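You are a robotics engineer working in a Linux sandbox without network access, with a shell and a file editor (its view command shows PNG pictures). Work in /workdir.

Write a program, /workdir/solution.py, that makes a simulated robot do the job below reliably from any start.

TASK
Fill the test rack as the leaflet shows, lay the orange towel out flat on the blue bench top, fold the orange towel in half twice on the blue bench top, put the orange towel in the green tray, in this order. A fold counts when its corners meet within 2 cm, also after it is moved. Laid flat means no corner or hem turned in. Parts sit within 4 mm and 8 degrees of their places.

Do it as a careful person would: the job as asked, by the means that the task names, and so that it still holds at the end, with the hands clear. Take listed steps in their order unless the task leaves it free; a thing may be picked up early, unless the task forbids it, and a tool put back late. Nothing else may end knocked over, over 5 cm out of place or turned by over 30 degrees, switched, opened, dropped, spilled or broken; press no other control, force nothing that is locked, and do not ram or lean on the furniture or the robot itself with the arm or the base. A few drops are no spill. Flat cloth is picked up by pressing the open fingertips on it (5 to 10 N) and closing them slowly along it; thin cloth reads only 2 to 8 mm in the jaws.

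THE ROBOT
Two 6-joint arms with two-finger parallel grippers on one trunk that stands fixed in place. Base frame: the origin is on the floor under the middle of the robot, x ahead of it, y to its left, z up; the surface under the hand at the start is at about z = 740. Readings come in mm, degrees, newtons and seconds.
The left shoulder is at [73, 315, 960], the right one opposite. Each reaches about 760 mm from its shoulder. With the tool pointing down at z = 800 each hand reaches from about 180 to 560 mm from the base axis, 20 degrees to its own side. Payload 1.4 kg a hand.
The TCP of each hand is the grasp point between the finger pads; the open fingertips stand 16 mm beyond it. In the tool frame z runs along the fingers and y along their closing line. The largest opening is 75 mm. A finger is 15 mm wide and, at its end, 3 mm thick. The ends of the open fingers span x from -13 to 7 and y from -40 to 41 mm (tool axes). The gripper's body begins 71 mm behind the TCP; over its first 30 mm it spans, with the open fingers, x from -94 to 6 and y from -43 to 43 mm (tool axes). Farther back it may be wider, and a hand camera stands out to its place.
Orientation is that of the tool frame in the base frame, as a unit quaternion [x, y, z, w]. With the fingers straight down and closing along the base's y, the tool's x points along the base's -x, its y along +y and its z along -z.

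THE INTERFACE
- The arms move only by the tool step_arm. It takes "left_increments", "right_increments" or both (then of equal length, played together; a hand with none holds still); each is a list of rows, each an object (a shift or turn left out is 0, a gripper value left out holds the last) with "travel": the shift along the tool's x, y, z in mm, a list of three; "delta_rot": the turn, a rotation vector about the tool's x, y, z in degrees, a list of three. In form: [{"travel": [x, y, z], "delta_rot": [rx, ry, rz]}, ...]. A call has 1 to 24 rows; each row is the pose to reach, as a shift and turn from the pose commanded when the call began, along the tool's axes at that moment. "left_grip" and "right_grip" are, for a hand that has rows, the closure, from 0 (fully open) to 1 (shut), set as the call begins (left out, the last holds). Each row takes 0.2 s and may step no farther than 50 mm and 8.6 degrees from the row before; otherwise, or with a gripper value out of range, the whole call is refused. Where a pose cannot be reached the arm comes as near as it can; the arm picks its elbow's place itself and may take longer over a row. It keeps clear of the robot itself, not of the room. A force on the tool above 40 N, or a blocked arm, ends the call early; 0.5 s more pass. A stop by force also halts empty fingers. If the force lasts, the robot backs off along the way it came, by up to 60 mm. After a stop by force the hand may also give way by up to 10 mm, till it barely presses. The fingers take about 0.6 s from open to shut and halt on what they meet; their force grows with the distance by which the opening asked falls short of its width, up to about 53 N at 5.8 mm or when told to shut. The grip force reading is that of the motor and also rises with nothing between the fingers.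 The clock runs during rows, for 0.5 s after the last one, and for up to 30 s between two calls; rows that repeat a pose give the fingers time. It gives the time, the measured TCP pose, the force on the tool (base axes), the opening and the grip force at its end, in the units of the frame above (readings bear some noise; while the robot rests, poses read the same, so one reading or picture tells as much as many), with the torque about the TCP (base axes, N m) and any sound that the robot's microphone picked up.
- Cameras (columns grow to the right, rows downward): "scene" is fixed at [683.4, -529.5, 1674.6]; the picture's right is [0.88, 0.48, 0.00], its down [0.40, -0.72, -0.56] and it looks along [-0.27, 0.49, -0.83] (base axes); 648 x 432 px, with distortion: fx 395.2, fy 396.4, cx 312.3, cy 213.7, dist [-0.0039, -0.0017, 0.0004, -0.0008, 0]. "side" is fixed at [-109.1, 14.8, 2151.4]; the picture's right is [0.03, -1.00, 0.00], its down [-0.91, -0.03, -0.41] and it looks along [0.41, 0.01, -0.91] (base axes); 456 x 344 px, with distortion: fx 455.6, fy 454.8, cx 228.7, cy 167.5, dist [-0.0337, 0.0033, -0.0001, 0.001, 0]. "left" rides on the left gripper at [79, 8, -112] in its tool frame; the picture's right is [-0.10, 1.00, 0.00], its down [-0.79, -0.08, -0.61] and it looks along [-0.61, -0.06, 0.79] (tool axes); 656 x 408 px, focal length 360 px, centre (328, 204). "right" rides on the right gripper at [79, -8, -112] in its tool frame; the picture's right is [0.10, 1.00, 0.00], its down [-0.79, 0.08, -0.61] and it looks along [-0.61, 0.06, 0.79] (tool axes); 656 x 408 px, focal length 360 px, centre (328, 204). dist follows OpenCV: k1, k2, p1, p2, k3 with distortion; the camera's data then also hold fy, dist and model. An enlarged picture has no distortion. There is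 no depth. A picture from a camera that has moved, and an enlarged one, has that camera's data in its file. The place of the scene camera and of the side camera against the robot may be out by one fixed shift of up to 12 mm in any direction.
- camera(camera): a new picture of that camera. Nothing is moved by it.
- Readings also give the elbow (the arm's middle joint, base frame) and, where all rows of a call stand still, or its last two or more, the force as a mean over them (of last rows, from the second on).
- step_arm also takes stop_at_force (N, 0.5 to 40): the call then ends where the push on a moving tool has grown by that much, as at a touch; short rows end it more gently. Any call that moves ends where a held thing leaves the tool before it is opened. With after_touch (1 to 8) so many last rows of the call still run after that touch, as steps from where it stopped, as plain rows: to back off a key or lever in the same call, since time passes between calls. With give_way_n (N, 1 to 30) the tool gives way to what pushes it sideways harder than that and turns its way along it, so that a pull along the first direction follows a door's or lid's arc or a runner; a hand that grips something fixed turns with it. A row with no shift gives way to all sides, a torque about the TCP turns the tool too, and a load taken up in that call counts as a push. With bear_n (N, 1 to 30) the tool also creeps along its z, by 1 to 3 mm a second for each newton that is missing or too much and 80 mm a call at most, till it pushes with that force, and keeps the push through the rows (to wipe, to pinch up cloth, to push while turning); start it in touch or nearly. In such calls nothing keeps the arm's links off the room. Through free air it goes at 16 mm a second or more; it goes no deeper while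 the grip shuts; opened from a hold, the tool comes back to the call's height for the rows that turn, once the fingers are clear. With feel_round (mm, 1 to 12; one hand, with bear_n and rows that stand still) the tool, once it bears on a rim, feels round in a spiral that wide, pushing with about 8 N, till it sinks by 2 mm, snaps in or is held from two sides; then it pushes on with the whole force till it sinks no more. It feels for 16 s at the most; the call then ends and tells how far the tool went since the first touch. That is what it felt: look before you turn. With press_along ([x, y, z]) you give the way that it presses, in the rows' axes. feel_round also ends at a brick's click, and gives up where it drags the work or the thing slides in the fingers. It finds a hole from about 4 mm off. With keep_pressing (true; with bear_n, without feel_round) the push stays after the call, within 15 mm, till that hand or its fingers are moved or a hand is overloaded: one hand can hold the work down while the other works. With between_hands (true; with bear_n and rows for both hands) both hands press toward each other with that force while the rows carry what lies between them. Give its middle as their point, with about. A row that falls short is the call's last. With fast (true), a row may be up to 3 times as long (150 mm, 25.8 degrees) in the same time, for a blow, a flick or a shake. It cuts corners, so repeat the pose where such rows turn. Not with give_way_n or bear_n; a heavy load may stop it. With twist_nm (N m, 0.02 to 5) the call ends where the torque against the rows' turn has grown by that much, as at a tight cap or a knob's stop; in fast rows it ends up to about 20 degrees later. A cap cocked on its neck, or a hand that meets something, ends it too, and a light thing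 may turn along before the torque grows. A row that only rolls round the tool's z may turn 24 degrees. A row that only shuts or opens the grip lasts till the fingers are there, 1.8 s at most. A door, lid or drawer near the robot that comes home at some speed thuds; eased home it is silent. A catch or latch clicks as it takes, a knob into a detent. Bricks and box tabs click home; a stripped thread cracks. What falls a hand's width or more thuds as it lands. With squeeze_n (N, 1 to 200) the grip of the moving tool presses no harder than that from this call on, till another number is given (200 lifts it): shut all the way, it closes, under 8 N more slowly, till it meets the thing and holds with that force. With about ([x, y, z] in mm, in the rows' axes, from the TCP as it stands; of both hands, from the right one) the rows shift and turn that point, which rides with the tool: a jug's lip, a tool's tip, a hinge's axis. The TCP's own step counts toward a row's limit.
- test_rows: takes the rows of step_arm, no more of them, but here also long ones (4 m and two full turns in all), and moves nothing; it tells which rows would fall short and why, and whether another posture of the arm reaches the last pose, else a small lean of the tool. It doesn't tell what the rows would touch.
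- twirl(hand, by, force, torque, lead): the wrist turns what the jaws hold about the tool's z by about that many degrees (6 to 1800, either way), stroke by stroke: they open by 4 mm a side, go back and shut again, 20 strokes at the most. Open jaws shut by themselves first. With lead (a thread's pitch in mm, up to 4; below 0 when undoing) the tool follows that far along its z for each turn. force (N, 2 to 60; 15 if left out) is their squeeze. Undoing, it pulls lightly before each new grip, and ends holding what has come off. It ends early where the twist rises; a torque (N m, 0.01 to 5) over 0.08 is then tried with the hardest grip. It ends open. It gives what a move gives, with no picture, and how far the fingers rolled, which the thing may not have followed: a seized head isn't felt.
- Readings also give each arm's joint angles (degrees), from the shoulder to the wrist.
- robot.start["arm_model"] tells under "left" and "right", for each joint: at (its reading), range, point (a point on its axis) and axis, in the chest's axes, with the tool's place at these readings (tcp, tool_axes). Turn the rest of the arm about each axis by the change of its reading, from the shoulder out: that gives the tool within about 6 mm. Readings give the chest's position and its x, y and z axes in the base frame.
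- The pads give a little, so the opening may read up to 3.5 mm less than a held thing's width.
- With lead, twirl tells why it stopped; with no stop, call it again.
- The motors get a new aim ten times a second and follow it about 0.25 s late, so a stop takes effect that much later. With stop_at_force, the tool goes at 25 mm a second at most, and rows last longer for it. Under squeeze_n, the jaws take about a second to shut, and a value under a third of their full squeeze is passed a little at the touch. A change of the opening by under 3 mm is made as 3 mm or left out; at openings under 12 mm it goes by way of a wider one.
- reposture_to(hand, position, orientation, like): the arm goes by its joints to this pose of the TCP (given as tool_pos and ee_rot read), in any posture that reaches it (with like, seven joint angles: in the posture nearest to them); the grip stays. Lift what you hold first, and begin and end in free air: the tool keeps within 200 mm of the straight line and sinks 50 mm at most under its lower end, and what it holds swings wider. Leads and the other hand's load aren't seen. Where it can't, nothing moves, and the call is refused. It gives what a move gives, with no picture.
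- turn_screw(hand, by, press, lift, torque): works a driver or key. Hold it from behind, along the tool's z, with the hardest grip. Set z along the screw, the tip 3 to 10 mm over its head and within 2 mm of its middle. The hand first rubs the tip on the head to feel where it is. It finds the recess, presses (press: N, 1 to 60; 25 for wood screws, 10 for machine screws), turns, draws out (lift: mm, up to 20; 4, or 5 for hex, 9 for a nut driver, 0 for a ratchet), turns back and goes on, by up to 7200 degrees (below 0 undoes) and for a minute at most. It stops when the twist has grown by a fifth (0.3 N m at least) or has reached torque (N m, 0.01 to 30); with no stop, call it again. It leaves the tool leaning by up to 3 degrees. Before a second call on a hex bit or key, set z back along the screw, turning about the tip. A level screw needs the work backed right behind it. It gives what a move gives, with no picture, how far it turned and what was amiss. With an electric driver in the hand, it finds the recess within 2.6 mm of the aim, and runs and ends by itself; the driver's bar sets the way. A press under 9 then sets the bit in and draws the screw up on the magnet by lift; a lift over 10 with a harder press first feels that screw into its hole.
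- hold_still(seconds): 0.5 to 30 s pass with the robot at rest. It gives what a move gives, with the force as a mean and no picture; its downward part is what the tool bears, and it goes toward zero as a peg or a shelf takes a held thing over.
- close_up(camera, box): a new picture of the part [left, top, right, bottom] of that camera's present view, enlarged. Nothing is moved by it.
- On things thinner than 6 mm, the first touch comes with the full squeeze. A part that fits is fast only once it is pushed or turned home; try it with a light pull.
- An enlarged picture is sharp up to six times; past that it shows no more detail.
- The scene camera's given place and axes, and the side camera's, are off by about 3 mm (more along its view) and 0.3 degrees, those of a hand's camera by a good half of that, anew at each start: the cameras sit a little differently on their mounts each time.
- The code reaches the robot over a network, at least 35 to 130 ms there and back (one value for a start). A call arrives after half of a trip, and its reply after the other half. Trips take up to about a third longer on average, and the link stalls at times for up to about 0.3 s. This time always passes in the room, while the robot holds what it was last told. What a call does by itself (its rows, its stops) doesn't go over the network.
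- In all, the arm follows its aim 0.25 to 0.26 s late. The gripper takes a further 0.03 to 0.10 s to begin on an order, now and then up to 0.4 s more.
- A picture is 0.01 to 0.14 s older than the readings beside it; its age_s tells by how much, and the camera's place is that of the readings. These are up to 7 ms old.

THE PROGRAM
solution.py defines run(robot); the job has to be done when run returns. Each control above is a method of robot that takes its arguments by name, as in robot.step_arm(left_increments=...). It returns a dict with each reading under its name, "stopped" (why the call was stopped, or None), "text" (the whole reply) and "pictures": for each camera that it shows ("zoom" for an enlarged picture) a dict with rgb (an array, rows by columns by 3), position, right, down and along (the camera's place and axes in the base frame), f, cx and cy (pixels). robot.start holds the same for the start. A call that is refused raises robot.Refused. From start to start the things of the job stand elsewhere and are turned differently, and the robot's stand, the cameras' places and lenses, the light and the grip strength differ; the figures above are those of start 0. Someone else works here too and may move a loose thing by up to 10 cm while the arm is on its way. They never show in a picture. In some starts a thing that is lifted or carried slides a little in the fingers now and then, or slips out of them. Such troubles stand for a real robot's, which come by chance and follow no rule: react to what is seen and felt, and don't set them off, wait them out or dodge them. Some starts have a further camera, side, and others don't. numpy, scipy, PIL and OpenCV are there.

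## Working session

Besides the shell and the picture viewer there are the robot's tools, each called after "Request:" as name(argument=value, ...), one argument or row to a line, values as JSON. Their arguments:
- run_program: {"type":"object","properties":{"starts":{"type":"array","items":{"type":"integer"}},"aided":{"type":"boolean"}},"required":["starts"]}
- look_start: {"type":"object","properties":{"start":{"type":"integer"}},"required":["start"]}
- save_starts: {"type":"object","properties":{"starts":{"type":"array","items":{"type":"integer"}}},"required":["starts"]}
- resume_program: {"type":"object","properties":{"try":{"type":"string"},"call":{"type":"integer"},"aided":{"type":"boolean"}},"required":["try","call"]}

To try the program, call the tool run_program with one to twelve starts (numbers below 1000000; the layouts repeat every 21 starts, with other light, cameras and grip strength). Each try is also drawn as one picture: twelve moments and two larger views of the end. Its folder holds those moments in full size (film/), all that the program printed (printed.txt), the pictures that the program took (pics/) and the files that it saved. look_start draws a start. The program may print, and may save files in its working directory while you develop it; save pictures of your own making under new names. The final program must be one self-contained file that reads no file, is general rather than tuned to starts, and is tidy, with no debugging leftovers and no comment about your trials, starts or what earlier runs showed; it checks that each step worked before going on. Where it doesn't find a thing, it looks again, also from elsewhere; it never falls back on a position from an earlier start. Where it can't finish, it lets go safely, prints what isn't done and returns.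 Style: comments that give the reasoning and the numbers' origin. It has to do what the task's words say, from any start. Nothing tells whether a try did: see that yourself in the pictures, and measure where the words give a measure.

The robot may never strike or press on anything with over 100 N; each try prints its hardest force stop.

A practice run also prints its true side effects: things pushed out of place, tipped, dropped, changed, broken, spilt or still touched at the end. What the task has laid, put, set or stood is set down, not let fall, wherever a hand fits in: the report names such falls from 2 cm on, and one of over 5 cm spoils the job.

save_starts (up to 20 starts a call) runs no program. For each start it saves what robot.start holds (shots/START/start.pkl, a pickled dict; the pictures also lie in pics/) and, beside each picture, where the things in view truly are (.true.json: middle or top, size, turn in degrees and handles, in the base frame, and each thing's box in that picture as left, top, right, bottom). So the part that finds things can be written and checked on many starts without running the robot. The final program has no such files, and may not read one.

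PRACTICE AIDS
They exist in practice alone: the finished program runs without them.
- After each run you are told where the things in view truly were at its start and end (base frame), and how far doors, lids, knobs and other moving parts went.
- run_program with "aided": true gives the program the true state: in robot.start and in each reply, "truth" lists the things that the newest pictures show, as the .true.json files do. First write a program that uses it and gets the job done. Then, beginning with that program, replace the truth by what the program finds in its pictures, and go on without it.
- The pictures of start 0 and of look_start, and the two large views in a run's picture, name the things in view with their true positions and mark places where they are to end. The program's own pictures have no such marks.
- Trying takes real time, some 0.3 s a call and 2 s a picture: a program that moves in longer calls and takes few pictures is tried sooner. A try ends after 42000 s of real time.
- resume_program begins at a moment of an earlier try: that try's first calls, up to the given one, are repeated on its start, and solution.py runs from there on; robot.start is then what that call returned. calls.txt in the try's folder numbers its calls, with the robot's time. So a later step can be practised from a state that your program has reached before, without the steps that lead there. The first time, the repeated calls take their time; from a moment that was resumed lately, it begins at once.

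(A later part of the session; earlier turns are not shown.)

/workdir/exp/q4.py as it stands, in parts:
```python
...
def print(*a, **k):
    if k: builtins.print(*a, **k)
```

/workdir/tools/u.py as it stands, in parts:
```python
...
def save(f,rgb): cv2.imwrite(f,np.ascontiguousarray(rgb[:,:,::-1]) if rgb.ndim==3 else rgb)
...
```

Request:
run_program(
  starts=[1036,1040,1041,1042],
  aided=false,
)

```text
start 1036: the program ran to its end; ended at 971 s after 464 calls; force stops 0; side effects: none; picture: runs/058_start1036/film.png
truly, at the start (base frame, mm): acidity test bottle middle [392.0, 423.0, 776.0], turned -3.0 degrees; sample vial middle [344.0, 184.0, 770.0], turned -156.0 degrees; ammonia test bottle middle [473.0, 205.0, 776.0], turned -54.0 degrees; sample vial middle [558.0, 615.0, 770.0], turned -9.0 degrees; nitrite test bottle middle [386.0, 126.0, 776.0], turned -167.0 degrees; sample vial middle [523.0, 502.0, 770.0], turned 45.0 degrees; sample cup middle [355.0, 370.0, 765.0], turned 155.0 degrees; orange towel middle [573.0, 321.0, 762.0], its own corners [[575.0, 358.0, 743.0], [651.0, 258.0, 743.0], [594.0, 215.0, 750.0], [477.0, 400.0, 743.0]], 30% lying open; blue bench top top [665.0, 40.0, 740.0], turned -90.0 degrees; green tray top [580.0, -300.0, 744.0], turned -90.0 degrees; test rack middle [395.0, -280.0, 754.0], turned -90.0 degrees
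truly, at the end (base frame, mm): acidity test bottle middle [416.0, -211.0, 782.0], turned -2.0 degrees; sample vial middle [372.0, -211.0, 776.0], turned 180.0 degrees; ammonia test bottle middle [416.0, -254.0, 782.0], turned -159.0 degrees; sample vial middle [372.0, -300.0, 776.0], turned -90.0 degrees; nitrite test bottle middle [416.0, -299.0, 782.0], turned 88.0 degrees; sample vial middle [372.0, -255.0, 776.0], turned -90.0 degrees; sample cup middle [394.0, -348.0, 771.0], turned 48.0 degrees; orange towel middle [569.0, -309.0, 756.0], its own corners [[507.0, -222.0, 747.0], [500.0, -226.0, 767.0], [499.0, -211.0, 756.0], [501.0, -215.0, 751.0]], 27% lying open; blue bench top top [665.0, 40.0, 740.0], turned -90.0 degrees; green tray top [578.0, -302.0, 744.0], turned -91.0 degrees; test rack middle [395.0, -280.0, 754.0], turned -90.0 degrees
Trying again: the cup is no longer where it was seen.
Done after 754 s: laying the towel flat.
The first fold's corners lie 8 mm apart.
Done after 828 s: the first fold.
The folded towel's corners lie 9 mm apart.
Done after 890 s: the second fold.
The folded towel's corners lie 14 mm apart.
Done after 965 s: putting the towel in the tray.

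start 1040: the program ran to its end; ended at 1120 s after 549 calls; force stops 0; side effects: none; picture: runs/058_start1040/film.png
truly, at the start (base frame, mm): acidity test bottle middle [374.0, 316.0, 776.0], turned 13.0 degrees; sample vial middle [373.0, 114.0, 770.0], turned 168.0 degrees; ammonia test bottle middle [458.0, 459.0, 776.0], turned -105.0 degrees; sample vial middle [318.0, 105.0, 770.0], turned -90.0 degrees; nitrite test bottle middle [405.0, 507.0, 776.0], turned -1.0 degrees; sample vial middle [412.0, 453.0, 770.0], turned -168.0 degrees; sample cup middle [451.0, 156.0, 765.0], turned -17.0 degrees; orange towel middle [582.0, 343.0, 762.0], its own corners [[586.0, 371.0, 743.0], [564.0, 222.0, 743.0], [576.0, 238.0, 752.0], [510.0, 436.0, 743.0]], 29% lying open; blue bench top top [615.0, -10.0, 740.0], turned -90.0 degrees; green tray top [530.0, -350.0, 744.0], turned -90.0 degrees; test rack middle [345.0, -330.0, 754.0], turned -90.0 degrees
truly, at the end (base frame, mm): acidity test bottle middle [366.0, -262.0, 782.0], turned -3.0 degrees; sample vial middle [322.0, -306.0, 776.0], turned 0.0 degrees; ammonia test bottle middle [366.0, -305.0, 782.0], turned 164.0 degrees; sample vial middle [323.0, -261.0, 776.0], turned 93.0 degrees; nitrite test bottle middle [366.0, -348.0, 782.0], turned -107.0 degrees; sample vial middle [322.0, -349.0, 776.0], turned 180.0 degrees; sample cup middle [344.0, -398.0, 771.0], turned -78.0 degrees; orange towel middle [421.0, 16.0, 744.0], its own corners [[280.0, -167.0, 757.0], [286.0, 216.0, 743.0], [556.0, 208.0, 744.0], [497.0, -160.0, 743.0]], 94% lying open; blue bench top top [615.0, -10.0, 740.0], turned -90.0 degrees; green tray top [530.0, -350.0, 744.0], turned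 -90.0 degrees; test rack middle [345.0, -330.0, 754.0], turned -90.0 degrees; towel tray middle [530.0, -350.0, 755.0], turned -90.0 degrees
Trying again: the jaws did not close on the cup.
Trying again: the towel has not unfolded as it hung.
Trying again: the hem that lies open ends at neither hand.
Trying again: the towel does not come to lie flat.
Giving up: the time is up.  Not done: laying the towel flat, the first fold, the second fold, putting the towel in the tray.

start 1041: the program ran to its end; ended at 884 s after 419 calls; force stops 0; side effects: none; picture: runs/058_start1041/film.png
truly, at the start (base frame, mm): acidity test bottle middle [566.0, 479.0, 776.0], turned 95.0 degrees; sample vial middle [382.0, 255.0, 770.0], turned 153.0 degrees; ammonia test bottle middle [399.0, 174.0, 776.0], turned 38.0 degrees; sample vial middle [401.0, 448.0, 770.0], turned -33.0 degrees; nitrite test bottle middle [462.0, 390.0, 776.0], turned 133.0 degrees; sample vial middle [422.0, 112.0, 770.0], turned 82.0 degrees; sample cup middle [368.0, 332.0, 765.0], turned 14.0 degrees; orange towel middle [604.0, 329.0, 763.0], its own corners [[602.0, 363.0, 743.0], [685.0, 265.0, 743.0], [619.0, 227.0, 776.0], [503.0, 399.0, 743.0]], 27% lying open; blue bench top top [665.0, 40.0, 740.0], turned -90.0 degrees; green tray top [580.0, -300.0, 744.0], turned -90.0 degrees; test rack middle [395.0, -280.0, 754.0], turned -90.0 degrees
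truly, at the end (base frame, mm): acidity test bottle middle [416.0, -212.0, 782.0], turned -88.0 degrees; sample vial middle [372.0, -255.0, 776.0], turned 90.0 degrees; ammonia test bottle middle [416.0, -255.0, 782.0], turned -68.0 degrees; sample vial middle [372.0, -299.0, 776.0], turned -90.0 degrees; nitrite test bottle middle [416.0, -299.0, 782.0], turned 28.0 degrees; sample vial middle [372.0, -212.0, 776.0], turned 0.0 degrees; sample cup middle [394.0, -348.0, 771.0], turned -90.0 degrees; orange towel middle [572.0, -302.0, 756.0], its own corners [[510.0, -214.0, 747.0], [500.0, -222.0, 767.0], [499.0, -205.0, 756.0], [504.0, -208.0, 751.0]], 26% lying open; blue bench top top [665.0, 40.0, 740.0], turned -90.0 degrees; green tray top [580.0, -301.0, 744.0], turned -90.0 degrees; test rack middle [395.0, -280.0, 754.0], turned -90.0 degrees
Done after 687 s: laying the towel flat.
The first fold's corners lie 5 mm apart.
Done after 759 s: the first fold.
The folded towel's corners lie 17 mm apart.
Done after 820 s: the second fold.
The folded towel's corners lie 17 mm apart.
Done after 878 s: putting the towel in the tray.

start 1042: the program ran to its end; ended at 1226 s after 576 calls; force stops 0; side effects: none; picture: runs/058_start1042/film.png
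truly, at the start (base frame, mm): acidity test bottle middle [400.0, 319.0, 776.0], turned -92.0 degrees; sample vial middle [218.0, 647.0, 770.0], turned 97.0 degrees; ammonia test bottle middle [263.0, 638.0, 776.0], turned 92.0 degrees; sample vial middle [317.0, 596.0, 770.0], turned 66.0 degrees; nitrite test bottle middle [266.0, 244.0, 776.0], turned 164.0 degrees; sample vial middle [194.0, 238.0, 770.0], turned 86.0 degrees; sample cup middle [279.0, 416.0, 765.0], turned -15.0 degrees; orange towel middle [446.0, 458.0, 762.0], its own corners [[443.0, 495.0, 743.0], [523.0, 397.0, 744.0], [455.0, 357.0, 777.0], [343.0, 534.0, 743.0]], 27% lying open; blue bench top top [515.0, 190.0, 740.0], turned -90.0 degrees; green tray top [430.0, -150.0, 744.0], turned -90.0 degrees; test rack middle [245.0, -130.0, 754.0], turned -90.0 degrees; towel tray middle [430.0, -150.0, 755.0], turned -90.0 degrees
truly, at the end (base frame, mm): acidity test bottle middle [267.0, -62.0, 782.0], turned -31.0 degrees; sample vial middle [223.0, -150.0, 776.0], turned -90.0 degrees; ammonia test bottle middle [267.0, -106.0, 782.0], turned -27.0 degrees; sample vial middle [223.0, -106.0, 776.0], turned -90.0 degrees; nitrite test bottle middle [267.0, -150.0, 782.0], turned -1.0 degrees; sample vial middle [222.0, -62.0, 776.0], turned 90.0 degrees; orange towel middle [420.0, -161.0, 756.0], its own corners [[356.0, -66.0, 753.0], [352.0, -63.0, 759.0], [349.0, -78.0, 763.0], [349.0, -72.0, 749.0]], 26% lying open; blue bench top top [515.0, 190.0, 740.0], turned -90.0 degrees; green tray top [430.0, -150.0, 744.0], turned -90.0 degrees; test strip pack middle [230.0, -845.0, 756.0], turned -89.0 degrees; barley pellet pack middle [315.0, -845.0, 759.0], turned -89.0 degrees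; liner patch pack middle [400.0, -845.0, 753.0], turned -91.0 degrees; lily food pack middle [485.0, -845.0, 758.0], turned -92.0 degrees
Trying again: the right hand has caught both flaps.
Done after 798 s: laying the towel flat.
Trying again: the first fold has not worked; it covers [149. 415.] mm.
Done after 1003 s: laying the towel flat.
The first fold's corners lie 12 mm apart.
Done after 1074 s: the first fold.
The folded towel's corners lie 16 mm apart.
Done after 1144 s: the second fold.
The folded towel's corners lie 16 mm apart.
Done after 1216 s: putting the towel in the tray.
```

```bash
cd /workdir; cp final_058.py solution.py; python3 -m py_compile solution.py; grep -n "^TIME_LIMIT\|^REFOLDING" solution.py
```

```text
1992:TIME_LIMIT = 7200.0     # eight times what the job takes if nothing goes wrong
2230:REFOLDING = 900         # the time it takes to lay out and fold the towel anew
```

```bash
cd /workdir; cmp solution.py final_058.py && grep -cE "DEV|say\(|note\(|snap\(|open\(.*['\"]r|truth" solution.py; diff runs/058_start1042/solution.py solution.py; python3 - <<'E'
import glob
from PIL import Image
im=Image.new('RGB',(1312,864))
for r,d in enumerate(('058_start1042','057_start1039')):
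    fs=sorted(glob.glob(f'/workdir/runs/{d}/pics/*.png'))[-2:]; print(fs)
    for k,f in enumerate(fs): im.paste(Image.open(f).convert('RGB').resize((656,408)),(k*656,r*432))
im.save('/tmp/e.png')
E
```

```text
0
1992c1992
< TIME_LIMIT = 1000.0     # after this, the towel is not laid out again
---
> TIME_LIMIT = 7200.0     # eight times what the job takes if nothing goes wrong
['/workdir/runs/058_start1042/pics/621_right.png', '/workdir/runs/058_start1042/pics/624_right.png']
['/workdir/runs/057_start1039/pics/489_right.png', '/workdir/runs/057_start1039/pics/492_right.png']
```

View /tmp/e.png

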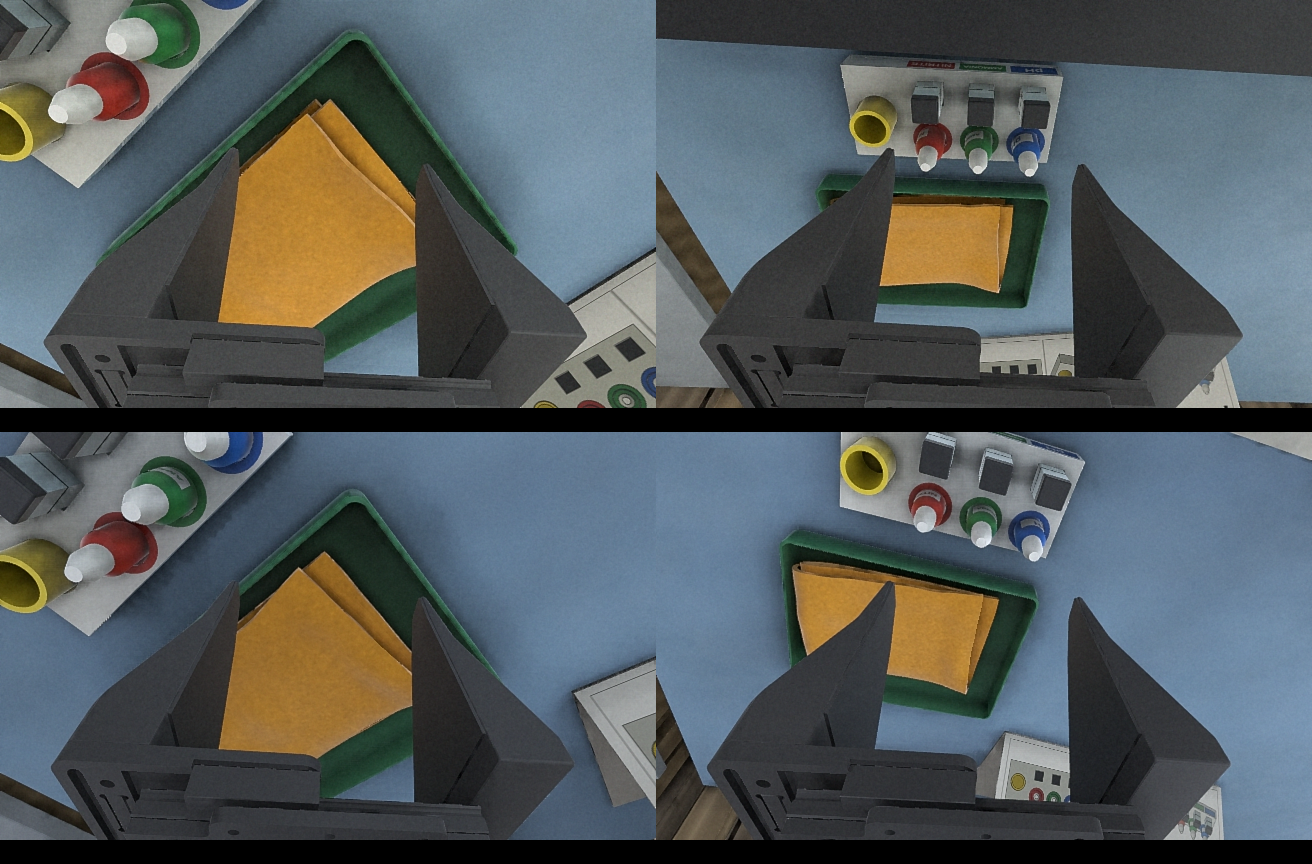

